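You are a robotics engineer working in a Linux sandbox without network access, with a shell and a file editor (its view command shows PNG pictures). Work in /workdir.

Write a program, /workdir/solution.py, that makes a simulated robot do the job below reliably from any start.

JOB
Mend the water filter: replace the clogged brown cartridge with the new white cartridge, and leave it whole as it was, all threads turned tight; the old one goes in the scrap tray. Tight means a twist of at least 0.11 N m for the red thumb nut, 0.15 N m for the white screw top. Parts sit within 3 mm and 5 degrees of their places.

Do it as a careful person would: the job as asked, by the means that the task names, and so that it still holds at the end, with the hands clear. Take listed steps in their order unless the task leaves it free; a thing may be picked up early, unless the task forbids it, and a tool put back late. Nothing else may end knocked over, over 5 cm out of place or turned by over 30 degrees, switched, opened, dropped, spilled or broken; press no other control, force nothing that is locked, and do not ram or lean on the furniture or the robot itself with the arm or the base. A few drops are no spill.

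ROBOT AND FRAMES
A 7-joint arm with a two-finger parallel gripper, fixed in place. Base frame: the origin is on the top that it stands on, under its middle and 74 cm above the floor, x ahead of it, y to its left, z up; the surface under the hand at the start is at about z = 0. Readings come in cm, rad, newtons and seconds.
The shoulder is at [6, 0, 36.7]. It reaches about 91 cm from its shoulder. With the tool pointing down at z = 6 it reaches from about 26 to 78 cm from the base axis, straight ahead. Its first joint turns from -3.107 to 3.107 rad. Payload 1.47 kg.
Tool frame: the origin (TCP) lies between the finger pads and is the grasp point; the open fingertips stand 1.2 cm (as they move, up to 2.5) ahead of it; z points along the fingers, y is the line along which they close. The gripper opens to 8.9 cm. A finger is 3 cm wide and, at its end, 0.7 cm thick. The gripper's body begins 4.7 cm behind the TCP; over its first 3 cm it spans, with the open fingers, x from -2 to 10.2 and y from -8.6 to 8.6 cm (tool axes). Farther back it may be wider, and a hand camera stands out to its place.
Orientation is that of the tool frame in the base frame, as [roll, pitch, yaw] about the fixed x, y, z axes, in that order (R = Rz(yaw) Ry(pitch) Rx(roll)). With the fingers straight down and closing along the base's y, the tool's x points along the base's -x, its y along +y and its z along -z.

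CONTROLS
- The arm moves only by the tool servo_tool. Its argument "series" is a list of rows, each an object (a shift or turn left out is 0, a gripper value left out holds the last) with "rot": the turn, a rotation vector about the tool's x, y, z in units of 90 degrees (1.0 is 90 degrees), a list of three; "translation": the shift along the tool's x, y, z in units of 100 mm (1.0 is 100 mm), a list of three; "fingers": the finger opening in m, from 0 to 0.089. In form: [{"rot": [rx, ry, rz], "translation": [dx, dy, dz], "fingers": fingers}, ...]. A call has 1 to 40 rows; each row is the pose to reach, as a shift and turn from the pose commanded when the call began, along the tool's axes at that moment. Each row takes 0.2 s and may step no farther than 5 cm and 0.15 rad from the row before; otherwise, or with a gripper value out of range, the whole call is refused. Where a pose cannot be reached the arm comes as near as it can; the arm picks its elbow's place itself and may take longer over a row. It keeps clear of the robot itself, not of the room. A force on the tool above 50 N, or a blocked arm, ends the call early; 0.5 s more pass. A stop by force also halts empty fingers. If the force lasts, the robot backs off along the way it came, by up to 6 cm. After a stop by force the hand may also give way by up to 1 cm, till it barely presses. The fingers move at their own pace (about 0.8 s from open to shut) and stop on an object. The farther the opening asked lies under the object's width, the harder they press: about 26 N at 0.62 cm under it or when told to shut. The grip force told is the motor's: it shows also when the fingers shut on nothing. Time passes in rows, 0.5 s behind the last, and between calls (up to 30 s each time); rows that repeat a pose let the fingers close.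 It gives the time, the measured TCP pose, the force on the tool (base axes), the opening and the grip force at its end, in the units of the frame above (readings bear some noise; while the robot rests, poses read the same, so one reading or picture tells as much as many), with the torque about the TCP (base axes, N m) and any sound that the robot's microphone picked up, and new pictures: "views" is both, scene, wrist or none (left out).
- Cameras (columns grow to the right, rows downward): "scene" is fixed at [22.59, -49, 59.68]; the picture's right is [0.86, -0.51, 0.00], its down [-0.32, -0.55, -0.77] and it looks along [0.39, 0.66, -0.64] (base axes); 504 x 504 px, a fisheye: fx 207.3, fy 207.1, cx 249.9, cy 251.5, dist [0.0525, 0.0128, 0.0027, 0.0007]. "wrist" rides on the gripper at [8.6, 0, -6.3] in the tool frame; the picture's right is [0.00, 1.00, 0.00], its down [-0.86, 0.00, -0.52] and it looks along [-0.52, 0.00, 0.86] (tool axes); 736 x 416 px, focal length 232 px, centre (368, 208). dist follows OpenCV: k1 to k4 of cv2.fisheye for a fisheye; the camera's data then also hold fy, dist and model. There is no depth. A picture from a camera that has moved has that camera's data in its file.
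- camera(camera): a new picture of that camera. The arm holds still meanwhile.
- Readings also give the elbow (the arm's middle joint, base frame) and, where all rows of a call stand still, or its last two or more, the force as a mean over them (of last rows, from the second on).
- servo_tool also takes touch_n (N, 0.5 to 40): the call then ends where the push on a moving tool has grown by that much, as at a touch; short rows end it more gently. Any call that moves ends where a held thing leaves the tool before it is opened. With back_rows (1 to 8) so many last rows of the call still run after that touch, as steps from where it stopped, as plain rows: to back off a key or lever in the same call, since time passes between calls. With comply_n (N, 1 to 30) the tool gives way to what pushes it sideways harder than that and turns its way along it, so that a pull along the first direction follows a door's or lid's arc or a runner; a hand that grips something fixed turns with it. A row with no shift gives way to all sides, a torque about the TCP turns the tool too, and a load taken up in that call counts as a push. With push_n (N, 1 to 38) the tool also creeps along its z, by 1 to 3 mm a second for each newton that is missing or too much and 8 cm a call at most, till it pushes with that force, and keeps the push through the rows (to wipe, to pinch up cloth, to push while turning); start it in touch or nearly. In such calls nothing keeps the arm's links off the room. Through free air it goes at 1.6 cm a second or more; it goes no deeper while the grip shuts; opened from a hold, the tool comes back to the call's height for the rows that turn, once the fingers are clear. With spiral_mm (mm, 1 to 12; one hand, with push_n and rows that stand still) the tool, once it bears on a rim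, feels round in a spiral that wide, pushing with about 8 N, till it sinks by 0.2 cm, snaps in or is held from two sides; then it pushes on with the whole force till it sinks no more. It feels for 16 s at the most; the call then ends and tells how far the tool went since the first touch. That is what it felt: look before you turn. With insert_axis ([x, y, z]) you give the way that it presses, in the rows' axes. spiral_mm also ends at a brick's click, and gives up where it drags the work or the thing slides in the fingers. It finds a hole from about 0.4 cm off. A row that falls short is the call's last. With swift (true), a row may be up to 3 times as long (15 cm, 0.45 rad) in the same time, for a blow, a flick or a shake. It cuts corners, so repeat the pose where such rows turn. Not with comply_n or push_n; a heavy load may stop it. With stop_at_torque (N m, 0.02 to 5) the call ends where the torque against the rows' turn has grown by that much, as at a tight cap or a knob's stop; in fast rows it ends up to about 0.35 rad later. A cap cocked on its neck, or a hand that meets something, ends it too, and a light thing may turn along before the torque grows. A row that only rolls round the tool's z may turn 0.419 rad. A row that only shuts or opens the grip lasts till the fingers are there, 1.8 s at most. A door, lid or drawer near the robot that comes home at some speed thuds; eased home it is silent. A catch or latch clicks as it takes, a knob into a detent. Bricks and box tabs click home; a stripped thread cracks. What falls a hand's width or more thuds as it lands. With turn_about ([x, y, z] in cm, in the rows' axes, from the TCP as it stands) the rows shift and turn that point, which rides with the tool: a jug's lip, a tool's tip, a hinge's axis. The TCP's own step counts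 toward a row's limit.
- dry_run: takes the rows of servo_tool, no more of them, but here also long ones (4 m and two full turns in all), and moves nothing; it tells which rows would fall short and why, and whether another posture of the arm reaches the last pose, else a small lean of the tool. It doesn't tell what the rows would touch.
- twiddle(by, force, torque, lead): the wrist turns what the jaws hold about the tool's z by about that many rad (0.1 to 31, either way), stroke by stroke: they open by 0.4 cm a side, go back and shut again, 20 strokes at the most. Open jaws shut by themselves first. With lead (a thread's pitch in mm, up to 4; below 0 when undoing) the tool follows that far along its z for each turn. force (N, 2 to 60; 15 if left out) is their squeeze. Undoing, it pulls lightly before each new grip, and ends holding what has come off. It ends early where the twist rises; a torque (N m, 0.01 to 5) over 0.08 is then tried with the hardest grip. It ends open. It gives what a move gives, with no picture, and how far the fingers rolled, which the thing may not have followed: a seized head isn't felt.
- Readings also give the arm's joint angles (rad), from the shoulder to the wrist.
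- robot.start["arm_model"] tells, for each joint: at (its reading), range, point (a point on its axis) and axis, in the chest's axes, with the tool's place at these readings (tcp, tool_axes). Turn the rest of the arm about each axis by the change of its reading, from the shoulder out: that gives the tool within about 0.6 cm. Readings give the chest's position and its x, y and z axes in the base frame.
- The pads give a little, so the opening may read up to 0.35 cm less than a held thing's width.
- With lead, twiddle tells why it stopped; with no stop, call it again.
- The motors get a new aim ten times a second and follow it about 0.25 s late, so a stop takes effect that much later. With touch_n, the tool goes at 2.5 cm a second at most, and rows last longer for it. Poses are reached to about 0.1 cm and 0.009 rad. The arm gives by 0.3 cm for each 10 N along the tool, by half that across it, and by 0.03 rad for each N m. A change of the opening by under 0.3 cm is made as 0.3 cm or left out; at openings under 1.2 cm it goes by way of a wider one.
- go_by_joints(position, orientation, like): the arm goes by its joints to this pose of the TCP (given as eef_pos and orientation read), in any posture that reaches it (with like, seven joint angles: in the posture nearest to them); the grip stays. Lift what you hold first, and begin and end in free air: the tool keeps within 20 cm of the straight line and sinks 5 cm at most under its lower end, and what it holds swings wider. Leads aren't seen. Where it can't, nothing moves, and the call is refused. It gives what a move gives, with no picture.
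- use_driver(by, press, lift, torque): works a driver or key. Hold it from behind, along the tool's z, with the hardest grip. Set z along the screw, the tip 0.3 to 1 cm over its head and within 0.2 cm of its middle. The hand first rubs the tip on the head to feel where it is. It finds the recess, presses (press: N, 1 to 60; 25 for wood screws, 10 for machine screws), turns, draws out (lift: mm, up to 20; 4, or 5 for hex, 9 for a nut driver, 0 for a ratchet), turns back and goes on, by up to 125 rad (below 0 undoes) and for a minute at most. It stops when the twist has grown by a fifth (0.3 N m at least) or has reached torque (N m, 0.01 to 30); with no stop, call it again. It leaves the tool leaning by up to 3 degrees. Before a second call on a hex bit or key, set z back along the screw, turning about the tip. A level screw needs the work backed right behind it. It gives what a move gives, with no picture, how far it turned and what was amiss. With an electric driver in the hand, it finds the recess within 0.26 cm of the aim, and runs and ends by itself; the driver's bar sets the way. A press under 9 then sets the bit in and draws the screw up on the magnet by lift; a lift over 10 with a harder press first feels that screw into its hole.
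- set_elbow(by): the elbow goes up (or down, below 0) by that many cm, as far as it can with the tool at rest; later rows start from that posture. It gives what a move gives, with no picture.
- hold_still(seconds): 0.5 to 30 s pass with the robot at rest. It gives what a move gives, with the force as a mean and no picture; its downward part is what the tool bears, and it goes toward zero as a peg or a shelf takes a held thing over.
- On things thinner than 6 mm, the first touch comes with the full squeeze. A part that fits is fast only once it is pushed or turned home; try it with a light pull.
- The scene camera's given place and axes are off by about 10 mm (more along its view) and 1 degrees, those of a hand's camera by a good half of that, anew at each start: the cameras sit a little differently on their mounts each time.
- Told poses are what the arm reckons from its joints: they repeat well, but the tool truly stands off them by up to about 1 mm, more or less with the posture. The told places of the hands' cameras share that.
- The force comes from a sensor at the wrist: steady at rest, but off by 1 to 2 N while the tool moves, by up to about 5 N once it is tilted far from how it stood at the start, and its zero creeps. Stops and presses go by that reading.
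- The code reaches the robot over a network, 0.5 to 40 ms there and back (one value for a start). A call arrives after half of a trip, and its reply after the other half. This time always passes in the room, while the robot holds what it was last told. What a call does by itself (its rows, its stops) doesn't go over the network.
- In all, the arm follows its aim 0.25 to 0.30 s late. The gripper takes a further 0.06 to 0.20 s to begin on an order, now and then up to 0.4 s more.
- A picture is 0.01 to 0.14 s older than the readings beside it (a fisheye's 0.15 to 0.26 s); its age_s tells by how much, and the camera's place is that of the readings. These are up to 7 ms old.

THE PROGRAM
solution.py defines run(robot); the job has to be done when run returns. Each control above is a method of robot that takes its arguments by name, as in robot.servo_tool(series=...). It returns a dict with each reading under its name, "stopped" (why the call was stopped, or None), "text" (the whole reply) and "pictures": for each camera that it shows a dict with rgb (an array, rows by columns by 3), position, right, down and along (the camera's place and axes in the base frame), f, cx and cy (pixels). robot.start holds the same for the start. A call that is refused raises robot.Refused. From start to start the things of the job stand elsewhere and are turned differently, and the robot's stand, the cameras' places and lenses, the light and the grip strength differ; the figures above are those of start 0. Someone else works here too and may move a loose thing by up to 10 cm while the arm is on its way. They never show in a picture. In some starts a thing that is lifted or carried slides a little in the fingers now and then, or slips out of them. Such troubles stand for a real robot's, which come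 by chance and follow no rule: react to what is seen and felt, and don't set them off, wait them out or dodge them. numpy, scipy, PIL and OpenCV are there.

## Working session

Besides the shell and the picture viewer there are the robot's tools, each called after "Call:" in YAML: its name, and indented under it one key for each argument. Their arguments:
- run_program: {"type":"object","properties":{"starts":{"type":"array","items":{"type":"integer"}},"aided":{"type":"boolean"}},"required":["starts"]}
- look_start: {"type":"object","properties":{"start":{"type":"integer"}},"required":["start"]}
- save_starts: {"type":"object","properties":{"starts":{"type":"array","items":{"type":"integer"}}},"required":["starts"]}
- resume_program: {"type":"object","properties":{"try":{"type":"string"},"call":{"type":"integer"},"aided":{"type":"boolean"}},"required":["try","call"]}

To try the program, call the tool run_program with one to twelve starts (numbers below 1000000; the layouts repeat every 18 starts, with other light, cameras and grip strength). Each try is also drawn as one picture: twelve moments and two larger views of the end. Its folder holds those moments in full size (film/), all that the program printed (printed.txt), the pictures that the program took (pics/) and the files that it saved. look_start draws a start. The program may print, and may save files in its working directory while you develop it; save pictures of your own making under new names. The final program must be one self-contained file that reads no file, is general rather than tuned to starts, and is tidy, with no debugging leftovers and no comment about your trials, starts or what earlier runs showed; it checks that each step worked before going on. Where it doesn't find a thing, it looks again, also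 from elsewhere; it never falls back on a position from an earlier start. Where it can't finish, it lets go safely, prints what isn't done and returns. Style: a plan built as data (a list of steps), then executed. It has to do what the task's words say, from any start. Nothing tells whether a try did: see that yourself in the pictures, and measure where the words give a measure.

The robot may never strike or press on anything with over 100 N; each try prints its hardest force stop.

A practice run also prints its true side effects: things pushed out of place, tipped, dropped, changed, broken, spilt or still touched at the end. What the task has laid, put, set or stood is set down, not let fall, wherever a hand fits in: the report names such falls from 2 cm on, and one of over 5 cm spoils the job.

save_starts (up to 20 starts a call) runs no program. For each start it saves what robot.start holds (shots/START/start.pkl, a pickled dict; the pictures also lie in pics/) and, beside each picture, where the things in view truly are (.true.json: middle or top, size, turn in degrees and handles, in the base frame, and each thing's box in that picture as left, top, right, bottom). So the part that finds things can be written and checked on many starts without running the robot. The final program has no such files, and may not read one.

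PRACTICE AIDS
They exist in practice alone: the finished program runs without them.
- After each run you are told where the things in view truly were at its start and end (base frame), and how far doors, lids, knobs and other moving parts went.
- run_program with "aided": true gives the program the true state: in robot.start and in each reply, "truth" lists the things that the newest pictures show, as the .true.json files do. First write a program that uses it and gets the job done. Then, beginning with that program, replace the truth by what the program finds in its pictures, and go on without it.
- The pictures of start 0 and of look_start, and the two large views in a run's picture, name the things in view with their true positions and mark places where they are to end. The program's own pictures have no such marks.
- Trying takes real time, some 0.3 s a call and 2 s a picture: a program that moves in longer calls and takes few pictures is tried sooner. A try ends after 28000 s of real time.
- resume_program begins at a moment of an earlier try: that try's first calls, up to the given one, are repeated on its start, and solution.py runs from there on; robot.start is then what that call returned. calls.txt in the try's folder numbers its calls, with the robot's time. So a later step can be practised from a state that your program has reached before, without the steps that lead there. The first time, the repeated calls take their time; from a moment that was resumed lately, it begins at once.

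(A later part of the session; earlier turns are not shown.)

```bash
cd /workdir; cat src/g_arm.py src/h_eyes.py
```

```text
# ---------------------------------------------------------------- moving

class Arm:
    """The robot's controls, with the commanded pose kept track of and each move checked."""

    def __init__(self, robot):
        self.robot, self.reply = robot, robot.start
        self.aim = self.pose
        self.holding = False

    @property
    def pose(self):
        return tool_pose(self.reply)

    @property
    def joints(self):
        return np.array(self.reply["joint angles"], float)

    @property
    def opening(self):
        return self.reply["gripper_width"]

    @property
    def gripping(self):
        return self.reply["gripper_force"] > 4

    def call(self, control, **arguments):
        """Uses a control and tells why it stopped, if it did."""
        try:
            self.reply = getattr(self.robot, control)(**arguments)
        except self.robot.Refused as refusal:
            raise Trouble(f"{control} was refused: {refusal}") from None
        if self.holding and not self.gripping:
            self.holding, self.aim = False, self.pose
            raise Slipped("the part slipped out of the fingers")
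        return self.reply["stopped"]

    def arrive(self, goal, stopped):
        self.aim = goal
        if stopped or np.linalg.norm(self.pose.p - goal.p) > 0.7 \
                or np.linalg.norm(turn_between(self.pose.R, goal.R)) > 0.05:
            self.aim = self.pose
            raise Trouble(f"the arm fell short ({stopped or 'out of reach'})")

    def slide(self, goal, step=3.0, touch=None):
        """Moves the tool in a straight line; tells whether a touch of so many newtons ended the move."""
        start = self.aim
        move = start.inverse() @ goal
        rotvec, length = Rotation.from_matrix(move.R).as_rotvec(), np.linalg.norm(move.p)
        count = int(np.ceil(max(length / step, np.linalg.norm(rotvec) / 0.12, 1)))
        if count > 40:
            return self.slide(start.toward(goal, 0.5), step, touch) or self.slide(goal, step, touch)
        rows = [{"translation": (share * move.p / 10).tolist(), "rot": (share * rotvec / (np.pi / 2)).tolist()}
                for share in np.arange(1, count + 1) / count]
        stopped = self.call("servo_tool", series=rows, **({"touch_n": touch} if touch else {}))
        if stopped and touch:
            self.aim = start.toward(goal, (self.pose.p - start.p) @ (goal.p - start.p) / max(length ** 2, 1e-6))
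            return True
        self.arrive(goal, stopped)
        return False

    def lift(self, by, step=3.0):
        self.slide(self.aim.shifted(by * UP), step)

    def swing(self, goal, joints):
        """Goes by the joints to a posture."""
        stopped = self.call("go_by_joints", position=goal.p.tolist(), like=joints.tolist(),
                            orientation=Rotation.from_matrix(goal.R).as_euler("xyz").tolist())
        self.arrive(goal, stopped)

    def open(self, opening):
        self.holding = False
        self.call("servo_tool", series=[{"fingers": min(opening, 8.9) / 100}])

    def grip(self, width):
        """Shuts the fingers on a thing of this width; tells whether they met it."""
        self.call("servo_tool", series=[{"fingers": (width - 0.55) / 100}])
        self.holding = self.gripping and -0.4 < self.opening - width < 0.3
        return self.holding

    def twiddle(self, turns, part, torque):
        """Turns a part on its thread; gives the reply's words."""
        self.holding = False
        self.call("twiddle", by=2 * np.pi * turns, force=15 if turns > 0 else 30, torque=torque,
                  lead=float(np.copysign(part.pitch, turns)))
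        self.aim = self.pose
        return self.reply["stopped"] or ""

    def look(self, camera):
        self.call("servo_tool", series=[{}], views="wrist")
        return View(self.reply, camera)


class Pilot:
    """Chooses poses and postures with room around them, and ways between them."""

    CEILING = 46

    def __init__(self, arm, scene):
        self.arm, self.scene = arm, scene
        self.kinematics = Kinematics(arm.robot.start)
        self.load = np.zeros((0, 3))

    def room(self, tool, opening, posts, forearm=()):
        balls = np.vstack([hand_balls(opening), np.pad(self.load, ((0, 0), (0, 1)))])
        centres = tool.apply(balls[:, :3])
        if (centres[:, 2] - balls[:, 3]).min() < -0.1:
            return -1.0
        return self.scene.room(np.vstack([centres, *forearm]), np.r_[balls[:, 3], [7.0] * len(forearm)], posts)

    def room_along(self, path, opening, posts):
        rooms = []
        for joints in path:
            tool, points, axes = self.kinematics.chain(joints)
            rooms.append(self.room(tool, opening, posts, [points[4] - back * axes[4] for back in (8, 16)]))
        return min(rooms)

    def rank(self, options, opening, ignore):
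        """The options (cost, pose to work at, pose to come from) that the arm can take, with their postures."""
        posts, now, ranked = self.scene.posts(ignore), self.arm.joints, []
        for cost, work, hover in sorted(options, key=lambda option: option[0]):
            if ranked and cost > min(entry[0] for entry in ranked) - 0.4:
                break
            if min(self.room(work.toward(hover, share), opening, posts) for share in (0, 0.5, 1)) < 0.5:
                continue
            for joints in self.kinematics.postures(hover, now)[:3]:
                path = self.kinematics.follow(joints, hover, work)
                room = self.room_along(path, opening, posts) if path else 0
                if room >= 0.5:
                    margin = min(self.kinematics.margin(posture) for posture in path)
                    wrist = min(abs(posture[5]) for posture in path)
                    strain = 0.12 * np.abs(joints - now).sum() + abs(joints[2]) + 0.5 * max(4 - room, 0) \
                        + 5 * max(0.5 - margin, 0) + 5 * max(0.45 - wrist, 0)
                    ranked.append((cost + strain, work, hover, joints))
        return sorted(ranked, key=lambda entry: entry[0])

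    def way(self, hover, joints):
        """The least raised postures here and over the goal between which the joints can swing, or None."""
        arm, kinematics, posts = self.arm, self.kinematics, self.scene.posts()
        least = np.clip(self.room_along([arm.joints, joints], arm.opening, posts) - 0.2, 0.5, 1.5)
        for height in np.arange(min(arm.aim.p[2], hover.p[2]), self.CEILING, 3):
            up, over = (pose.raised_to(max(pose.p[2], height)) for pose in (arm.aim, hover))
            rising, sinking = kinematics.follow(arm.joints, arm.aim, up), kinematics.follow(joints, hover, over)
            if rising is None or sinking is None:
                return None
            change = sinking[-1] - rising[-1]
            path = [rising[-1] + share * change for share in np.linspace(0, 1, int(np.abs(change).sum() / 0.12) + 2)]
            lowest = min(kinematics.chain(posture)[0].p[2] for posture in path)
            if lowest > min(arm.aim.p[2], hover.p[2]) - 1.5 and self.room_along(path, arm.opening, posts) >= least \
                    and self.room_along(sinking, arm.opening, posts) >= 0.3:
                legs = int(np.abs(change[:6]).max() / 1.2) + 1
                stops = [rising[-1] + change * k / legs for k in range(1, legs)]
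                return up, [(kinematics.chain(stop)[0], stop) for stop in stops] + [(over, sinking[-1])]
        return None

    def approach(self, options, ignore=(), opening=None):
        """Takes the tool to the best option's pose to come from, and gives its pose to work at."""
        arm = self.arm
        for _, work, hover, joints in self.rank(options, opening or arm.opening, ignore)[:6]:
            way = self.way(hover, joints)
            if way is None:
                continue
            up, stops = way
            try:
                if up.p[2] > arm.aim.p[2] + 0.1:
                    arm.slide(up)
                for pose, posture in stops:
                    arm.swing(pose, posture)
                if arm.aim.p[2] > hover.p[2] + 0.1:
                    arm.slide(hover)
            except Slipped:
                raise
            except Trouble:
                continue
            return work
        return None

    def visit(self, poses):
        """Takes the tool to the best of these poses; tells whether it got there."""
        return self.approach([(0.0, pose, pose) for pose in poses]) is not None


# ---------------------------------------------------------------- finding things

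ALONG_TABLE = 0.5 * np.eye(6)[:2]
ANY_WAY = np.diag([0.5, 0.5, 0.5, 0.15, 0.15, 0.15])


def stances(part, place):
    """The ways that a part may rest at a place: standing, propped on an edge, or on its side."""
    radius, half = part.shape.radius, part.shape.height / 2
    ways = [(0.0, 0.0, half + floor) for floor in (0.0, 0.8)]
    ways += [(0.27, heading, half + 0.55) for heading in np.arange(6) * np.pi / 3]
    if half > 0.8:
        ways += [(np.pi / 2, heading, radius) for heading in np.arange(12) * np.pi / 6]
    if part in (NUT, TOP):
        ways.append((np.pi, 0.0, half))
    turns = [(turn(tilt * level(heading)), z) for tilt, heading, z in ways]
    return [Pose(at_height(place, z) - half * R[:, 2], R) for R, z in turns]


class Eyes:
    """Looks at things with the hand camera and keeps the scene up to date."""

    SURVEY_HEIGHT = 42.0

    def __init__(self, arm, scene, pilot):
        self.arm, self.scene, self.pilot = arm, scene, pilot
        self.camera = Camera()
        self.shoulder = pilot.kinematics.shoulder

    def look(self):
        view = self.arm.look(self.camera)
        if len(self.pilot.load):
            view.in_the_way.append(view.tool.apply(self.pilot.load))
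        return view

    def views_from(self, *choices):
        """A picture from one pose out of each choice that the arm can reach."""
        return [self.look() for poses in choices if self.pilot.visit(poses)]

    def from_above(self, place, height, heading):
        """Poses from which the camera looks straight down on a place."""
        return [Pose(at_height(place - 5 * level(heading + turned), height), hand_axes(heading + turned, -0.4))
                for turned in (0.0, 0.5, -0.5)]

    def survey_views(self, spots):
        """Pictures from high up, at these (azimuth, distance, heading) about the shoulder."""
        return self.views_from(*(self.from_above(self.shoulder + distance * level(azimuth), self.SURVEY_HEIGHT,
                                                 azimuth + heading) for azimuth, distance, heading in spots))

    def survey(self):
        """Finds the filter, calibrates the camera on it, maps the table and finds the tray and the new cartridge."""
        scene = self.scene
        self.arm.slide(self.arm.aim.raised_to(self.SURVEY_HEIGHT))
        scene.table = scene.filter = scene.tray = None
        views, azimuth = [], bearing(self.arm.pose.p - self.shoulder)
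        for offsets in ((0.5, 0.0, -0.5), (-1.0, 1.0), (1.6, -1.6), (-2.2, 2.2)):
            views += self.survey_views([(azimuth + offset, 47, 0.6) for offset in offsets])
            self.camera.learn_colours(views)
            scene.filter = self.spot_filter(views)
            if scene.filter is not None:
                break
        else:
            raise Trouble("the filter was not found")
        azimuth = bearing(scene.filter - self.shoulder)
        views += self.survey_views([(azimuth - 0.55, 48, 1.0), (azimuth, 62, 2.2), (azimuth + 0.55, 48, 3.4)])
        scene.chart(views)
        views += self.calibrate()
        table = Table(views)
        trays = table.peaks(table.island("orange", 1.5, (0, 6), (9.5, 11.5)), 0.2, 9)
        if not trays:
            raise Trouble("the scrap tray was not found")
        scene.tray = trays[0]
        scene.chart(views)
        score = table.island("white", 4.4, (0, 1.5), (4, 6)) * (apart(table.cells, scene.filter) > 8.5)
        if not any(self.examine(NEW, place) for place in table.peaks(score, 0.03, 6)):
            raise Trouble("the white cartridge was not found")
        scene.chart(views)

    @staticmethod
    def spot_filter(views):
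        table = Table(views)
        for place in table.peaks(table.island("white", 1.5, (4.5, 6.5), (8.5, 10.5)), 0.1, 9):
            for view in sorted(views, key=lambda view: apart(view.eye.p, place))[:2]:
                guess = search([view], WHOLE_FILTER, [upright(place)], square(3, 0.25))[0]
                pose, support = fit_pose([view], WHOLE_FILTER, guess, np.eye(6)[:3])
                if support > 0.6:
                    return at_height(pose.p, 0)
        return None

    def calibrate(self):
        """Finds how the camera sits on its mount from pictures of the filter, taken all round."""
        place = self.scene.filter
        azimuth = bearing(place - self.shoulder)
        spots = [(0, 27, 0.0, [heading]) for heading in (-0.8, -2.4, 2.4, 0.8)] \
            + [(0, 21.5, 0.0, (0.8, 2.4)), (-6, 28, -0.4, (0.8, 2.4)), (10, 27, 0.5, (1.6, 2.4, -1.6, -2.4, 0.4))]
        views = self.views_from(*([Pose(at_height(place + back * level(azimuth + heading), height),
                                        hand_axes(azimuth + heading, lean)) for heading in headings]
                                  for back, height, lean, headings in spots))
        if len(views) < 5:
            raise Trouble("the filter could not be looked at from all sides")
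        for shape, reaches in ((Shape(BASE), (16, 10, 6)), (WHOLE_FILTER, (8, 5, 3, 2, 1.5))):
            def seen_as(values, view):
                error = self.camera.error.nudged(values[2:] * [0.5, 0.5, 0.5, 0.01, 0.01, 0.01])
                return (view.told @ error).inverse() @ upright(place + at_height(values, 0))

            values, support = fit_outline(views, shape, seen_as, 8, reaches)
            self.camera.error = self.camera.error.nudged(values[2:] * [0.5, 0.5, 0.5, 0.01, 0.01, 0.01])
            place = place + at_height(values, 0)
        if support < 0.65:
            self.camera.error = upright(np.zeros(3))
            raise Trouble("the pictures of the filter do not agree")
        self.scene.filter = place
        return views

    def sight_filter(self, view, within=1.2):
        """Finds the filter's base in a picture, near where it was; tells whether it is there."""
        stacked = sum((part.on_rod(height) for part, height in self.scene.stack.items()), ())
        base = Shape(BASE, screens=tuple((radius + 0.15, bottom, top) for radius, bottom, top in stacked))
        tiles = [upright(self.scene.filter + shift) for shift in square(max(within - 2, 0), 4)]
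        pose, support = max((fit_pose([view], base, guess, ALONG_TABLE)
                             for guess in search([view], base, tiles, square(min(within, 2), 0.15))),
                            key=lambda fit: fit[1])
        if support > 0.6:
            self.scene.filter = pose.p
        return support > 0.6

    def hunt_filter(self):
        for height, heading in ((32, 1.6), (38, 3.1), (42, -1.6)):
            place = self.scene.filter
            for view in self.views_from(self.from_above(place, height, bearing(place - self.shoulder) + heading)):
                if self.sight_filter(view, within=14):
                    return
        raise Trouble("the filter was not found again")

    def height_on_rod(self, view, part, lowest, highest):
        """How high a part sits on the rod, or None if it isn't seen there."""
        shape = Shape(part.shape.cylinders[1:] if part in (COVER, NUT) else part.shape.cylinders)
        poses = [upright(at_height(self.scene.filter, z)) for z in np.arange(lowest, highest + 0.1, 0.2)]
        fits = [fit_pose([view], shape, guess, np.diag([0.05, 0.05, 0.3, 0, 0, 0])[:3], (3, 2))
                for guess in search([view], shape, poses, square(0.1, 0.1))]
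        pose, support = max(fits, key=lambda fit: fit[1])
        return pose.p[2] if support > 0.6 else None

    def close_views(self, part, place, count):
        """Pictures of a part on the table from close by, each from another side."""
        views, height = [], max(part.shape.height, part.width) + 8
        for _ in range(count):
            sides = [h for h in HEADINGS if all(level(h) @ view.tool.R[:, 0] < 0.1 for view in views)]
            options = [Pose(at_height(place, height + up), hand_axes(h)) for h in sides for up in (0, 7)]
            if self.pilot.approach([(0.3 * (pose.p[2] - height), pose, pose) for pose in options]) is not None:
                views.append(self.look())
        return views

    def examine(self, part, place):
        """Looks closely for a part that may rest in any way at a place; tells whether it is there."""
        views = self.close_views(part, place, 2)
        if not views:
            return False
        pose, support = max((fit_pose(views, part.shape, guess, ANY_WAY, (6, 4, 2.5, 2))
                             for guess in search(views, part.shape, stances(part, place), square(2.6, 0.2), 5)),
                            key=lambda fit: fit[1])
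        if support > 0.62:
            self.scene.loose[part] = pose
        return support > 0.62

    def sight(self, part):
        """Checks that a part still rests as it did, and finds its place exactly."""
        views = self.close_views(part, self.scene.middle(part), 1)
        if not views:
            return False
        guess = search(views, part.shape, [self.scene.loose[part]], square(2, 0.1))[0]
        pose, support = fit_pose(views, part.shape, guess, ALONG_TABLE)
        if support > 0.62:
            self.scene.loose[part] = pose
        return support > 0.62

    def hunt(self, part, hint):
        """Searches the table for a part, farther and farther around the hint."""
        self.scene.loose.pop(part, None)
        azimuth, views = bearing(hint - self.shoulder), []
        for height, radius in ((30, 18), (42, 60)):
            views += self.views_from(*(self.from_above(hint + 7 * level(azimuth + side), height, azimuth + side)
                                       for side in (0.8, 2.9, -1.3)))
            table = Table(views)
            middle = min(part.shape.height, part.width) / 2
            foreign = (1 - table.share("wood", middle)) * (table.count(None, [middle])[..., 0] > 1.5)
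            score = table.round_mean(foreign, 0, 1.5) ** 2 * table.round_mean(table.bare, part.width, part.width + 2)
            score *= apart(table.cells, hint) < radius
            for x, y, size, _ in self.scene.posts():
                score[apart(table.cells, np.array([x, y])) < size] = 0
            if any(self.examine(part, place) for place in table.peaks(score, 0.1, 6)):
                return
        raise Trouble(f"the {part.name} was not found")

    def sight_tray(self, view):
        """Finds the tray in a picture; tells whether it is there."""
        table = Table([view])
        score = table.round_mean(table.share("orange", 1.8), 0, 7.5) * (apart(table.cells, self.scene.tray) < 14)
        places = table.peaks(score, 0.6, 9, 1)
        if places:
            self.scene.tray = places[0]
        return bool(places)

    def find_hold(self, view, part, hold):
        """The pose of the held part in the tool's frame, or None where the picture doesn't show it well."""
        hidden, view.in_the_way = view.in_the_way, []
        x, y, z = view.tool.R.T
        pivot = view.tool.apply(fingertip(part.width) * UP - 1.0 * UP)
        pose = view.tool @ hold
        poses = [Pose(pivot + R @ (pose.p - pivot), R @ pose.R) for R in (turn(a * y) for a in np.arange(-5, 6) * 0.06)]
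        freedoms = np.array([np.r_[0.3 * x, 0, 0, 0], np.r_[0.3 * z, 0, 0, 0], np.r_[0.05 * y, 0, 0, 0],
                             np.r_[0, 0, 0, 0.03 * y]])
        guesses = [pose] + search([view], part.shape, poses, square(1.2, 0.1)[:, :2] @ [x, z])
        fits = [fit_pose([view], part.shape, guess, freedoms, (5, 3, 2)) for guess in guesses]
        view.in_the_way = hidden
        pose, support = max(fits, key=lambda fit: fit[1])
        if support < fits[0][1] + 0.06:
            pose, support = fits[0]
        return view.tool.inverse() @ pose if support > 0.6 else None
```

```bash
cd /workdir; cat src/i_job.py devlog.py dev.py
```

```text
# ---------------------------------------------------------------- the job

class Job:
    """The steps of the job.  A held part is moved by the place of its bottom's middle."""

    OVER_ROD = ROD_TIP + 2.0

    def __init__(self, robot):
        self.arm, self.scene = Arm(robot), Scene()
        self.pilot = Pilot(self.arm, self.scene)
        self.eyes = Eyes(self.arm, self.scene, self.pilot)
        self.hold = None  # the pose, in the tool's frame, of the part that is held or about to be
        self.last_seen = {}

    # ---- handling

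    @property
    def bottom(self):
        return (self.arm.pose @ self.hold).p

    def move(self, place, step=3.0, touch=None):
        """Brings the part upright to a place; tells whether a touch ended the move."""
        R = self.arm.aim.R
        R = tilt_to(R @ self.hold.R[:, 2]).T @ R
        return self.arm.slide(Pose(place - R @ self.hold.p, R), step, touch)

    def options(self, place, hover, cost=0.0, headings=HEADINGS):
        """The tool's poses that have the part upright at a place and at the hover height over it."""
        grasp = self.hold.inverse()
        return [(cost, upright(place, h) @ grasp, upright(at_height(place, hover), h) @ grasp) for h in headings]

    def bear(self, part, hold):
        self.hold = hold
        self.pilot.load = hold.apply(part.shape.hull(0.1)) if self.arm.holding else np.zeros((0, 3))

    def open_for(self, part):
        self.arm.open(part.width + 2.2)
        self.bear(part, self.hold or part.grasp(0).inverse())

    def look_at_hold(self, part):
        """A picture, from which the held part's pose in the fingers is corrected."""
        view = self.eyes.look()
        if self.arm.holding:
            self.bear(part, self.eyes.find_hold(view, part, self.hold) or self.hold)
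            view.in_the_way = [view.tool.apply(self.pilot.load)]
        return view

    def well_held(self, part):
        error = part.grasp(0) @ self.hold
        return apart(error.p, UP) < 0.6 and abs(error.p[2]) < 0.5 and error.R[2, 2] > np.cos(0.08)

    def lower(self, place, expected):
        """Lowers the part at a place until it touches; gives the height of its bottom, or None without a touch."""
        if self.bottom[2] < expected + 0.9 or not self.move(at_height(place, expected + 0.7), 0.5, touch=4):
            if not self.move(at_height(place, expected - 0.6), 0.15, touch=3):
                return None
        return self.bottom[2]

    def come_over_rod(self, part, height):
        """Takes the hand over the rod, such that it can go down till the part is at this height."""
        for _ in range(3):
            options = self.options(at_height(self.scene.filter, height), self.OVER_ROD)
            if self.pilot.approach(options, ignore=["rod"]) is None:
                raise Trouble("the hand has no room at the filter")
            view = self.look_at_hold(part)
            if self.eyes.sight_filter(view):
                self.move(at_height(self.scene.filter, self.OVER_ROD))
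                return view
            self.eyes.hunt_filter()
        raise Trouble("the filter is not where it was seen")

    def centre_on_rod(self, part):
        """Centres the open hand on a threaded part."""
        self.eyes.sight_filter(self.eyes.look())
        self.move(at_height(self.scene.filter, np.clip(self.bottom[2], part.seat, part.seat + part.travel)))

    def take_off(self, part):
        """Takes the uppermost part off the rod."""
        height = self.scene.stack[part]
        self.hold = None
        self.open_for(part)
        self.come_over_rod(part, height)
        if self.move(at_height(self.scene.filter, height), 0.6, touch=5):
            raise Trouble(f"the hand met something on its way to the {part.name}")
        if part.pitch:
            self.unscrew(part)
        elif not self.arm.grip(part.width):
            raise Trouble(f"the {part.name} was not gripped")
        self.bear(part, self.hold)
        del self.scene.stack[part]
        if self.arm.slide(self.arm.aim.shifted((self.OVER_ROD - self.bottom[2]) * UP), 0.6, touch=8):
            self.open_for(part)
            raise Trouble(f"the {part.name} sticks on the rod")

    def unscrew(self, part):
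        for _ in range(8):
            if "come off" in self.arm.twiddle(-2, part, torque=0.5):
                self.arm.holding = True
                return
            self.centre_on_rod(part)
        raise Trouble(f"the {part.name} does not come off its thread")

    def grasps(self, part):
        """Options for gripping a loose part: as it is held on the rod or, failing that, at another lean."""
        pose, options = self.scene.loose[part], []
        for lean, cost in ((part.lean, 0.0), (0.0, 4.0), (0.4, 4.5)):
            for heading in HEADINGS:
                work = pose @ replace(part, lean=lean).grasp(heading)
                across = work.R[:, 1]
                options.append((cost + 4 * abs(across[2]), work, work.shifted(7 * unit(UP - across[2] * across))))
        return options

    def pick(self, part):
        """Picks a loose part up."""
        scene, arm = self.scene, self.arm
        self.open_for(part)
        if part not in scene.loose or not self.eyes.sight(part):
            self.eyes.hunt(part, scene.middle(part) if part in scene.loose else self.last_seen[part])
        work = self.pilot.approach(self.grasps(part), ignore=[part])
        if work is None:
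            raise Trouble(f"the hand has no room at the {part.name}")
        hover = arm.aim
        if arm.slide(work, 0.6, touch=5) or not arm.grip(part.width):
            self.open_for(part)
            arm.slide(hover)
            raise Trouble(f"the {part.name} was not gripped")
        hold = arm.pose.inverse() @ scene.loose.pop(part)
        self.bear(part, Pose(hold.p * [1, 0, 1], self.spun(hold.R)))
        arm.slide(hover, 1.5)

    @staticmethod
    def spun(R):
        """A held part's axes, with its axis put square to the closing direction and its y along that."""
        axis = unit(R[:, 2] * [1, 0, 1])
        return np.column_stack([np.cross([0, -1, 0], axis), [0, -1, 0], axis])

    def fetch(self, part):
        if not self.arm.holding:
            self.take_off(part) if part in self.scene.stack else self.pick(part)

    def set_down(self, part, place):
        """Sets the held part down at a place and lifts the hand off it."""
        height = self.lower(place, place[2])
        if height is None or abs(height - place[2]) > 0.5:
            self.move(at_height(place, place[2] + 6))
            return False
        self.scene.loose[part] = upright(at_height(self.bottom, place[2]))
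        self.open_for(part)
        self.arm.lift(7)
        return True

    def parking(self, part):
        """Options for setting a part down on bare table, out of the way of the work."""
        scene, table = self.scene, self.scene.table
        tall = 7 if part is COVER else 0
        reach, way = apart(table.cells, self.eyes.shoulder), apart(table.cells, scene.filter)
        free = (ndimage.distance_transform_edt(table.bare) > 6 + tall / 2) & (table.room[..., 6] > 10) \
            & (scene.off_stand(table.cells) > 10) & (reach > 30) & (reach < 68) & (way > 17 + tall) \
            & (apart(table.cells, scene.tray) > 14 + tall)
        for other in scene.loose:
            free &= apart(table.cells, scene.middle(other)) > (14 if other in (COVER, NEW) else 9) + tall
        for place in scene.uneven:
            free &= apart(table.cells, place) > 10
        free[1::2] = free[:, 1::2] = False
        cost = 0.08 * np.abs(way - 17 - 2 * tall) + 0.03 * np.abs(reach - 46)
        return [option for place, price in zip(table.cells[free], cost[free])
                for option in self.options(place, 6, price, HEADINGS[::2])]

    def park(self, part):
        """Stands the held part on the table."""
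        for _ in range(3):
            if self.pilot.approach(self.parking(part)) is None:
                break
            place = at_height(self.bottom, 0)
            self.look_at_hold(part)
            self.move(at_height(place, 6))
            if self.set_down(part, place):
                return
            self.scene.uneven.append(place)
        raise Trouble(f"no place was found for the {part.name}")

    def thread(self, part):
        """Lowers the held part onto the rod, feeling for the way where it stops short, and lets go."""
        rest, offset = part.seat + part.travel, np.zeros(3)
        stop = self.lower(self.scene.filter, ROD_TIP if part is not COVER else rest)
        for _ in range(4):
            if stop is None:
                stop = self.lower(self.scene.filter + offset, rest)
            if stop is None:
                raise Trouble(f"the {part.name} found no seat")
            if stop < rest + 0.3:
                break
            offset, stop = self.feel_way(part, offset, stop, rest)
        else:
            raise Trouble(f"the {part.name} does not go down the rod")
        self.scene.stack[part] = rest
        self.open_for(part)

    def feel_way(self, part, offset, block, rest):
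        """Tries places around till the part passes a block; gives the offset that did and the height of a new stop."""
        rings = ((0.17, 6), (0.33, 10), (0.5, 14)) if block > ROD_TIP - 0.3 else ((0.1, 6), (0.2, 8))
        for shift in np.vstack([ring(radius, np.arange(count) * 2 * np.pi / count) for radius, count in rings]):
            place = self.scene.filter + offset + shift
            self.arm.lift(0.4)
            self.move(at_height(place, block + 0.3))
            stop = self.lower(place, block - 0.1)
            if stop is None or stop < block - 0.35:
                return offset + shift, stop
        if block < rest + 1.5:
            return offset, rest
        raise Trouble(f"the {part.name} does not go onto the rod")

    def tighten(self, part):
        """Turns a threaded part down till it is tight twice in a row."""
        self.hold, tight = part.grasp(0).inverse(), 0
        for _ in range(12):
            self.centre_on_rod(part)
            tight = tight + 1 if "rose" in self.arm.twiddle(2, part, part.twist) else 0
            if tight == 2:
                self.scene.stack[part] = part.seat
                return
        raise Trouble(f"the {part.name} does not get tight")

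    def recover(self, part):
        """After a mishap: lifts the hand clear and finds out whether the part is on the rod."""
        arm, scene = self.arm, self.scene
        if part is None or arm.holding and apart(self.bottom, scene.filter) > 3:
            return
        if not arm.holding:
            self.last_seen[part] = self.bottom
            self.open_for(part)
        arm.slide(arm.aim.raised_to(max(arm.aim.p[2], self.OVER_ROD + part.grip)))
        if not arm.holding and part not in scene.loose:
            scene.stack.pop(part, None)
            self.hold = part.grasp(0).inverse()
            height = self.eyes.height_on_rod(self.come_over_rod(part, part.seat), part, part.seat, ROD_TIP)
            if height is not None:
                scene.stack[part] = part.seat if height < part.seat + 0.4 else height

    # ---- steps

    def survey(self, _):
        self.eyes.survey()

    def set_aside(self, part):
        if part not in self.scene.loose:
            self.fetch(part)
            self.park(part)

    def discard(self, part):
        scene = self.scene
        self.fetch(part)
        for _ in range(4):
            place = at_height(scene.tray, 0.4)
            if self.pilot.approach(self.options(place, 12), ignore=["tray"]) is None:
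                raise Trouble("the hand has no room at the tray")
            if not self.eyes.sight_tray(self.look_at_hold(part)):
                for view in self.eyes.views_from(self.eyes.from_above(place, 34, bearing(self.arm.aim.R[:, 0]))):
                    self.eyes.sight_tray(view)
            elif apart(scene.tray, place) < 2.5 and self.set_down(part, at_height(scene.tray, 0.4)):
                return
        raise Trouble(f"the {part.name} could not be set in the tray")

    def fit(self, part):
        if self.scene.stack.get(part, np.inf) > part.seat + part.travel + 0.3:
            self.fetch(part)
            self.come_over_rod(part, part.seat)
            if not self.well_held(part):
                self.park(part)
                raise Trouble(f"the {part.name} sat badly in the fingers")
            self.thread(part)
        elif part.pitch:
            self.come_over_rod(part, part.seat)
            self.move(at_height(self.scene.filter, self.scene.stack[part]), 0.6, touch=5)
        if part.pitch:
            self.tighten(part)
        self.move(at_height(self.bottom, self.OVER_ROD))
        height = self.eyes.height_on_rod(self.eyes.look(), part, part.seat - 0.4, part.seat + 2.5)
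        if height is not None and height > part.seat + 0.6:
            raise Trouble(f"the {part.name} is not down on its seat")

    def withdraw(self, _):
        self.arm.slide(self.arm.aim.raised_to(34))

    def let_go(self, part):
        """Sets down what is still held and lifts the hand clear."""
        if self.arm.holding:
            try:
                self.park(part)
            except Trouble:
                if self.arm.holding:
                    self.move(at_height(self.bottom, -0.5), 0.3, touch=3)
        self.arm.open(8.9)
        self.withdraw(None)


PLAN = [
    ("survey the table", Job.survey, None),
    ("unscrew the top", Job.set_aside, TOP),
    ("take off the cover", Job.set_aside, COVER),
    ("unscrew the thumb nut", Job.set_aside, NUT),
    ("take off the pressure plate", Job.set_aside, PLATE),
    ("take off the carbon block", Job.set_aside, CARBON),
    ("take off the spacer", Job.set_aside, SPACER),
    ("put the brown cartridge in the scrap tray", Job.discard, OLD),
    ("fit the white cartridge", Job.fit, NEW),
    ("fit the spacer", Job.fit, SPACER),
    ("fit the carbon block", Job.fit, CARBON),
    ("fit the pressure plate", Job.fit, PLATE),
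    ("screw the thumb nut tight", Job.fit, NUT),
    ("fit the cover", Job.fit, COVER),
    ("screw the top tight", Job.fit, TOP),
    ("lift the hand clear", Job.withdraw, None),
]
ATTEMPTS = 6


def attempt(job, title, step, part):
    """Does a step, starting it again after a mishap; tells whether it got done."""
    for count in range(ATTEMPTS):
        try:
            if count:
                job.recover(part)
            step(job, part)
            return True
        except Trouble as trouble:
            print(f"{title}: {trouble}")
    return False


def run(robot):
    job = Job(robot)
    for index, (title, step, part) in enumerate(PLAN):
        if not attempt(job, title, step, part):
            try:
                job.let_go(part)
            except Trouble as trouble:
                print(f"letting go: {trouble}")
            print("Not done: " + "; ".join(entry[0] for entry in PLAN[index:]) + ".")
            return
    print("The filter is mended.")


# ======== dev logging (not part of the solution)
import pickle as _pk, time as _tm, traceback as _tb
np.set_printoptions(precision=2, suppress=True, linewidth=250)
_LOG = open("log.txt", "w"); _REPLIES = []; _ST = {"n": 0, "truth": {}, "job": None}
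_NAMES = {OLD: "clogged brown cartridge", NEW: "new white cartridge", COVER: "filter cover"}
def _log(*a): print(*a, file=_LOG, flush=True)
def _true(part):
    t = _ST["truth"].get(_NAMES.get(part, getattr(part, "name", part)))
    return None if t is None else (np.array(t["centre"]), t["tilt"])
_call = Arm.call
def _dcall(self, control, **kw):
    try:
        return _call(self, control, **kw)
    finally:
        r = self.reply; _ST["n"] += 1
        extra = [x[:200] for x in r["text"].split("\n") if x.split(":")[0] not in ("time_s", "eef_pos", "orientation", "contact_force", "ft_torque", "gripper_width", "gripper_force", "joint angles", "elbow", "chest position", "chest axes", "truth") and not x.startswith(("mean force", "picture"))]
        if "views" in kw:
            _ST["truth"] = {t["name"]: t for t in r.get("truth", [])}
            j = _ST["job"]
            _REPLIES.append({k: v for k, v in r.items() if k != "pictures"} | {"n": _ST["n"], "holding": self.holding, "step": _ST.get("step"), "error": (j.eyes.camera.error.p, j.eyes.camera.error.R), "wood": j.eyes.camera.wood})
            _log(f"   #{_ST['n']} pic{len(_REPLIES)} t={r['time_s']}")
        else:
            _log(f"   #{_ST['n']} {control[:5]} t={r['time_s']} p={np.array(r['eef_pos'])} F={np.array(r['contact_force'])} w={r['gripper_width']} g={r['gripper_force']}", f"q={self.joints}" if control != "servo_tool" else "", "touch" if "touch_n" in kw else "", *extra)
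Arm.call = _dcall
_fp = fit_pose
def fit_pose(*a, **k):
    p, s = _fp(*a, **k); _ST.setdefault("sup", []).append(round(s, 2)); return p, s
_fo = fit_outline
def fit_outline(*a, **k):
    v, s = _fo(*a, **k); _ST["fo"] = s; return v, s
def _wrap(cls, name, tell):
    f = getattr(cls, name)
    def g(self, *a, **k):
        _ST["sup"] = []; t0 = _tm.process_time()
        out = f(self, *a, **k)
        try: _log(f" {name}", tell(self, out, *a), _ST["sup"], f"cpu{_tm.process_time() - t0:.1f}")
        except Exception as e: _log(f" {name} logfail {e!r}")
        return out
    setattr(cls, name, g)
def _err(p, part):
    t = _true(part); return "" if t is None else f"err={p - t[0]} tilt={t[1]}"
def _tilt(pose): return round(float(np.degrees(np.arccos(np.clip(pose.R[2, 2], -1, 1)))), 1)
def _loose(s, out, part, *a):
    return f"{part.name} {out} " + (f"{s.scene.middle(part)} mytilt={_tilt(s.scene.loose[part])} {_err(s.scene.middle(part), part)}" if out else f"true={_true(part)}")
_wrap(Eyes, "calibrate", lambda s, out: f"{len(out)} {s.camera.error.p} {np.degrees(turn_between(np.eye(3), s.camera.error.R))} sup={_ST['fo']:.2f} {s.scene.filter} {_err(s.scene.filter + 8.3 * UP, 'water filter base')}")
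_wrap(Eyes, "sight_filter", lambda s, out, *a: f"{out} {s.scene.filter} {_err(s.scene.filter + 8.3 * UP, 'water filter base')}")
_wrap(Eyes, "sight_tray", lambda s, out, *a: f"{out} {s.scene.tray} {_err(s.scene.tray + 1.5 * UP, 'scrap tray')}")
_wrap(Eyes, "examine", _loose); _wrap(Eyes, "sight", _loose)
_wrap(Eyes, "height_on_rod", lambda s, out, view, part, *a: f"{part.name} {out} seat={part.seat} true={_true(part)}")
def _hold(s, out, view, part, hold):
    if out is None: return f"{part.name} NONE true={_true(part)}"
    e = part.grasp(0) @ out; e0 = part.grasp(0) @ hold; m = (view.tool @ out).apply(part.shape.height / 2 * UP)
    return f"{part.name} dev={e.p} pitch={np.degrees(np.arcsin(e.R[0, 2])):.1f} was={e0.p} {np.degrees(np.arcsin(e0.R[0, 2])):.1f} mytilt={_tilt(view.tool @ out)} {_err(m, part)}"
_wrap(Eyes, "find_hold", _hold)
_wrap(Pilot, "approach", lambda s, out, *a: "NONE" if out is None else f"{out.p} head={bearing(out.R[:, 0]):.2f}")
_wrap(Job, "lower", lambda s, out, place, exp: f"{place} exp={exp:.2f} -> {out}")
_attempt = attempt
def attempt(job, title, step, part):
    _ST["job"] = job; _ST["step"] = title; _log("==", title)
    def logged(job, part):
        try: step(job, part)
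        except Trouble as t: _log("!! TROUBLE", t); raise
    if title == globals().get("STOP_AT"): raise SystemExit
    return _attempt(job, title, logged, part)
_run = run
def run(robot):
    try: _run(robot)
    except SystemExit: pass
    except Exception: _log(_tb.format_exc()); print(_tb.format_exc()[-600:])
    finally: _pk.dump(_REPLIES, open("replies.pkl", "wb"))
# dev-only helpers: load sources and recorded pictures
import glob,json,pickle,numpy as np,cv2,sys,os
from PIL import Image, ImageDraw
np.set_printoptions(precision=3,suppress=True,linewidth=200)
src=''.join(open(f).read() for f in sorted(glob.glob('/workdir/src/*.py')))
open('/tmp/S.py','w').write(src); sys.path.insert(0,'/tmp')
import S
from S import *
MT=Pose(np.array([8.61,0,-6.39]),np.array([[0,1,0],[-0.8557,0,-0.5175],[-0.5175,0,0.8557]]).T)
def reply_of(png,w=8.88):
    d=json.load(open(png[:-4]+'.json')); d['rgb']=np.array(Image.open(png).convert('RGB'))
    cam=Pose(np.array(d['position']),np.column_stack([d['right'],d['down'],d['along']])); t=cam@MT.inverse()
    return {'pictures':{'wrist':d},'eef_pos':t.p,'orientation':Rotation.from_matrix(t.R).as_euler('xyz'),'gripper_width':w}
def truth(s):
    T={}
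    for f in glob.glob(f'shots/{s%18}/pics/*.true.json')+glob.glob(f'shots/{s%18+18}/pics/*.true.json'):
        for t in json.load(open(f))['things']: T.setdefault(t['name'],t)
    return T
def sheet(ims,cols,name='v/a.png'):
    ims=[np.asarray(i) for i in ims]; ims=[np.dstack([i]*3) if i.ndim==2 else i for i in ims]
    h=max(i.shape[0] for i in ims); w=max(i.shape[1] for i in ims)
    ims=[np.pad(i,((0,h-i.shape[0]),(0,w-i.shape[1]),(0,0))) for i in ims]
    while len(ims)%cols: ims.append(ims[0]*0)
    Image.fromarray(np.vstack([np.hstack(ims[i:i+cols]) for i in range(0,len(ims),cols)]).astype('u1')).save(name)
STARTS=(0,1,2,3,4,5,6,9,12,13,14,17)
if os.path.exists('v/a.png'): os.remove('v/a.png')
```

```bash
cd /workdir; ls runs | tail -12; for s in 2 5 13; do echo "--- $s"; grep -v '^   #' runs/013_start$s/log.txt | cut -c1-200 | head -40; done
```

```text
012_start2
012_start3
012_start4
012_start5
012_start6
012_start9
013_start11
013_start13
013_start2
013_start5
013_start7
013_start8
--- 2
== survey the table
 approach [ 29.31 -38.43  42.  ] head=0.17 [] cpu0.1
 approach [  8.03 -44.91  42.  ] head=-0.33 [] cpu0.0
 approach [-13.75 -40.39  42.  ] head=-0.83 [] cpu0.0
 approach [  4.28 -45.46  42.  ] head=-0.52 [] cpu0.0
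 approach NONE [] cpu0.1
 approach [ 54.61 -17.7   42.  ] head=-2.80 [] cpu0.1
 approach [ 34.02 -40.52  27.  ] head=-1.77 [] cpu0.0
 approach [ 34.02 -40.52  27.  ] head=2.92 [] cpu0.0
 approach [ 34.02 -40.52  27.  ] head=1.43 [] cpu0.0
 approach [ 34.02 -40.52  27.  ] head=-0.17 [] cpu0.0
 approach [ 34.02 -40.52  21.5 ] head=-0.17 [] cpu0.0
 approach [ 28.1  -39.54  28.  ] head=-0.17 [] cpu0.0
 approach [ 35.38 -30.62  27.  ] head=1.43 [] cpu0.0
 calibrate 7 [ 0.09 -0.18 -0.66] [-0.43  0.02  0.3 ] sup=0.90 [ 34.   -40.77   0.  ] err=[-0.   -0.07  0.  ] tilt=0 [] cpu0.5
 approach NONE [] cpu0.4
 approach NONE [] cpu0.4
 examine white cartridge False true=(array([ 24. , -11. ,   2.6]), 17) [] cpu0.8
 approach [ 46.   -47.53  13.  ] head=-2.51 [] cpu0.2
 approach NONE [] cpu0.0
 examine white cartridge False true=(array([ 24. , -11. ,   2.6]), 17) [0.37, 0.37, 0.41, 0.1, 0.44] cpu0.5
 approach [48.78 -8.83 20.  ] head=2.20 [] cpu0.2
 approach NONE [] cpu0.0
 examine white cartridge False true=(array([ 24. , -11. ,   2.6]), 17) [0.26, 0.28, 0.3, 0.29, 0.2] cpu0.5
 approach [53. -6. 20.] head=2.20 [] cpu0.0
 approach NONE [] cpu0.0
 examine white cartridge False true=(array([ 24. , -11. ,   2.6]), 17) [0.28, 0.26, 0.24, 0.21, 0.23] cpu0.3
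!! TROUBLE the white cartridge was not found
 approach [49.27 12.15 42.  ] head=1.47 [] cpu0.0
 approach [ 49.8  -10.09  42.  ] head=0.97 [] cpu0.0
 approach [ 39.6  -29.86  42.  ] head=0.47 [] cpu0.0
 approach [  4.17 -45.46  42.  ] head=-0.52 [] cpu0.0
 approach NONE [] cpu0.1
 approach [ 54.57 -17.83  42.  ] head=-2.80 [] cpu0.1
 approach [ 34.   -40.72  27.  ] head=-1.77 [] cpu0.0
 approach [ 34.   -40.72  27.  ] head=2.91 [] cpu0.0
 approach [ 34.   -40.72  27.  ] head=1.43 [] cpu0.0
 approach [ 34.   -40.72  27.  ] head=-0.17 [] cpu0.0
 approach [ 34.   -40.72  21.5 ] head=-0.17 [] cpu0.0
 approach [ 28.09 -39.72  28.  ] head=-0.17 [] cpu0.0
--- 5
== survey the table
 approach [ 39.84 -29.61  42.  ] head=0.48 [] cpu0.1
 approach [ 21.5 -42.2  42. ] head=-0.02 [] cpu0.0
 approach [ -0.63 -44.46  42.  ] head=-0.52 [] cpu0.0
 approach [  1.67 -45.29  42.  ] head=-0.57 [] cpu0.0
 approach NONE [] cpu0.1
 approach [ 53.52 -20.5   42.  ] head=-2.86 [] cpu0.1
 approach [ 30.06 -39.49  27.  ] head=-1.82 [] cpu0.0
 approach [ 30.06 -39.49  27.  ] head=2.86 [] cpu0.0
 approach [ 30.06 -39.49  27.  ] head=1.38 [] cpu0.0
 approach [ 30.06 -39.49  27.  ] head=-0.22 [] cpu0.0
 approach [ 30.06 -39.49  21.5 ] head=-0.22 [] cpu0.0
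 approach [ 24.21 -38.16  28.  ] head=-0.22 [] cpu0.0
 approach [ 31.99 -29.68  27.  ] head=1.38 [] cpu0.0
 calibrate 7 [ 0.02 -0.59  0.62] [0.25 0.04 0.63] sup=0.92 [ 30.84 -39.6    0.  ] err=[-0.06 -0.1   0.  ] tilt=0 [] cpu0.5
 approach NONE [] cpu0.2
 approach NONE [] cpu0.2
 examine white cartridge False true=(array([ 15.9, -12.2,   2.7]), 18) [] cpu0.4
 approach NONE [] cpu0.1
 approach NONE [] cpu0.1
 examine white cartridge False true=(array([ 15.9, -12.2,   2.7]), 18) [] cpu0.3
 approach NONE [] cpu0.0
 approach NONE [] cpu0.0
 examine white cartridge False true=(array([ 15.9, -12.2,   2.7]), 18) [] cpu0.0
 approach [ 43.   -56.53  20.  ] head=-2.51 [] cpu0.2
 approach NONE [] cpu0.0
 examine white cartridge False true=(array([ 15.9, -12.2,   2.7]), 18) [0.3, 0.31, 0.46, 0.45, 0.28] cpu0.5
!! TROUBLE the white cartridge was not found
!! TROUBLE the arm fell short (out of reach)
!! TROUBLE the arm fell short (out of reach)
!! TROUBLE the arm fell short (out of reach)
!! TROUBLE the arm fell short (out of reach)
!! TROUBLE the arm fell short (out of reach)
--- 13
== survey the table
 approach [ 10.51 -44.72  42.  ] head=-0.27 [] cpu0.1
 approach [-11.48 -41.4   42.  ] head=-0.77 [] cpu0.0
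 approach [-29.19 -27.94  42.  ] head=-1.27 [] cpu0.0
 approach [ -1.78 -44.81  42.  ] head=-0.65 [] cpu0.0
 approach NONE [] cpu0.1
 approach [ 51.82 -24.07  42.  ] head=-2.93 [] cpu0.1
 approach [ 30.   -47.16  27.  ] head=-1.90 [] cpu0.0
 approach [ 30.   -47.16  27.  ] head=2.78 [] cpu0.0
 approach [ 30.   -47.16  27.  ] head=1.30 [] cpu0.0
 approach [ 30.   -47.16  27.  ] head=-0.30 [] cpu0.0
 approach [ 30.   -47.16  21.5 ] head=-0.30 [] cpu0.0
 approach [ 24.27 -45.39  28.  ] head=-0.30 [] cpu0.0
 approach [ 32.68 -37.53  27.  ] head=1.30 [] cpu0.0
 calibrate 7 [ 0.5  -0.34  0.28] [-0.08  0.16 -0.44] sup=0.90 [ 30.09 -47.68   0.  ] err=[0.09 0.02 0.  ] tilt=0 [] cpu0.5
 approach NONE [] cpu1.9
 approach NONE [] cpu1.9
 examine white cartridge False true=(array([ 30.7, -71. ,   2.8]), 0) [] cpu3.9
 approach [ 32.85 -64.2   13.  ] head=0.94 [] cpu0.3
 approach [ 32.85 -64.2   13.  ] head=-2.20 [] cpu0.2
 examine white cartridge False true=(array([ 30.7, -71. ,   2.8]), 0) [0.21, 0.23, 0.26, 0.34, 0.35] cpu1.1
 approach [  7.53 -35.53  13.  ] head=0.63 [] cpu0.1
 approach [  7.53 -35.53  20.  ] head=2.83 [] cpu0.1
 examine white cartridge False true=(array([ 30.7, -71. ,   2.8]), 0) [0.27, 0.27, 0.37, 0.26, 0.22] cpu0.8
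 approach NONE [] cpu0.3
 approach NONE [] cpu0.3
 examine white cartridge False true=(array([ 30.7, -71. ,   2.8]), 0) [] cpu0.6
!! TROUBLE the white cartridge was not found
 approach [ 25.31 -40.59  42.  ] head=0.07 [] cpu0.1
 approach [  3.48 -44.87  42.  ] head=-0.43 [] cpu0.0
 approach [-17.73 -38.16  42.  ] head=-0.93 [] cpu0.0
 approach [ -1.8 -44.8  42. ] head=-0.65 [] cpu0.0
 approach NONE [] cpu0.1
 approach [ 51.81 -24.08  42.  ] head=-2.93 [] cpu0.1
 approach [ 30.2  -47.61  27.  ] head=-1.90 [] cpu0.0
 approach [ 30.2  -47.61  27.  ] head=2.78 [] cpu0.0
 approach [ 30.2  -47.61  27.  ] head=1.30 [] cpu0.0
 approach [ 30.2  -47.61  27.  ] head=-0.30 [] cpu0.0
 approach [ 30.2  -47.61  21.5 ] head=-0.30 [] cpu0.0
 approach [ 24.47 -45.83  28.  ] head=-0.30 [] cpu0.0
```

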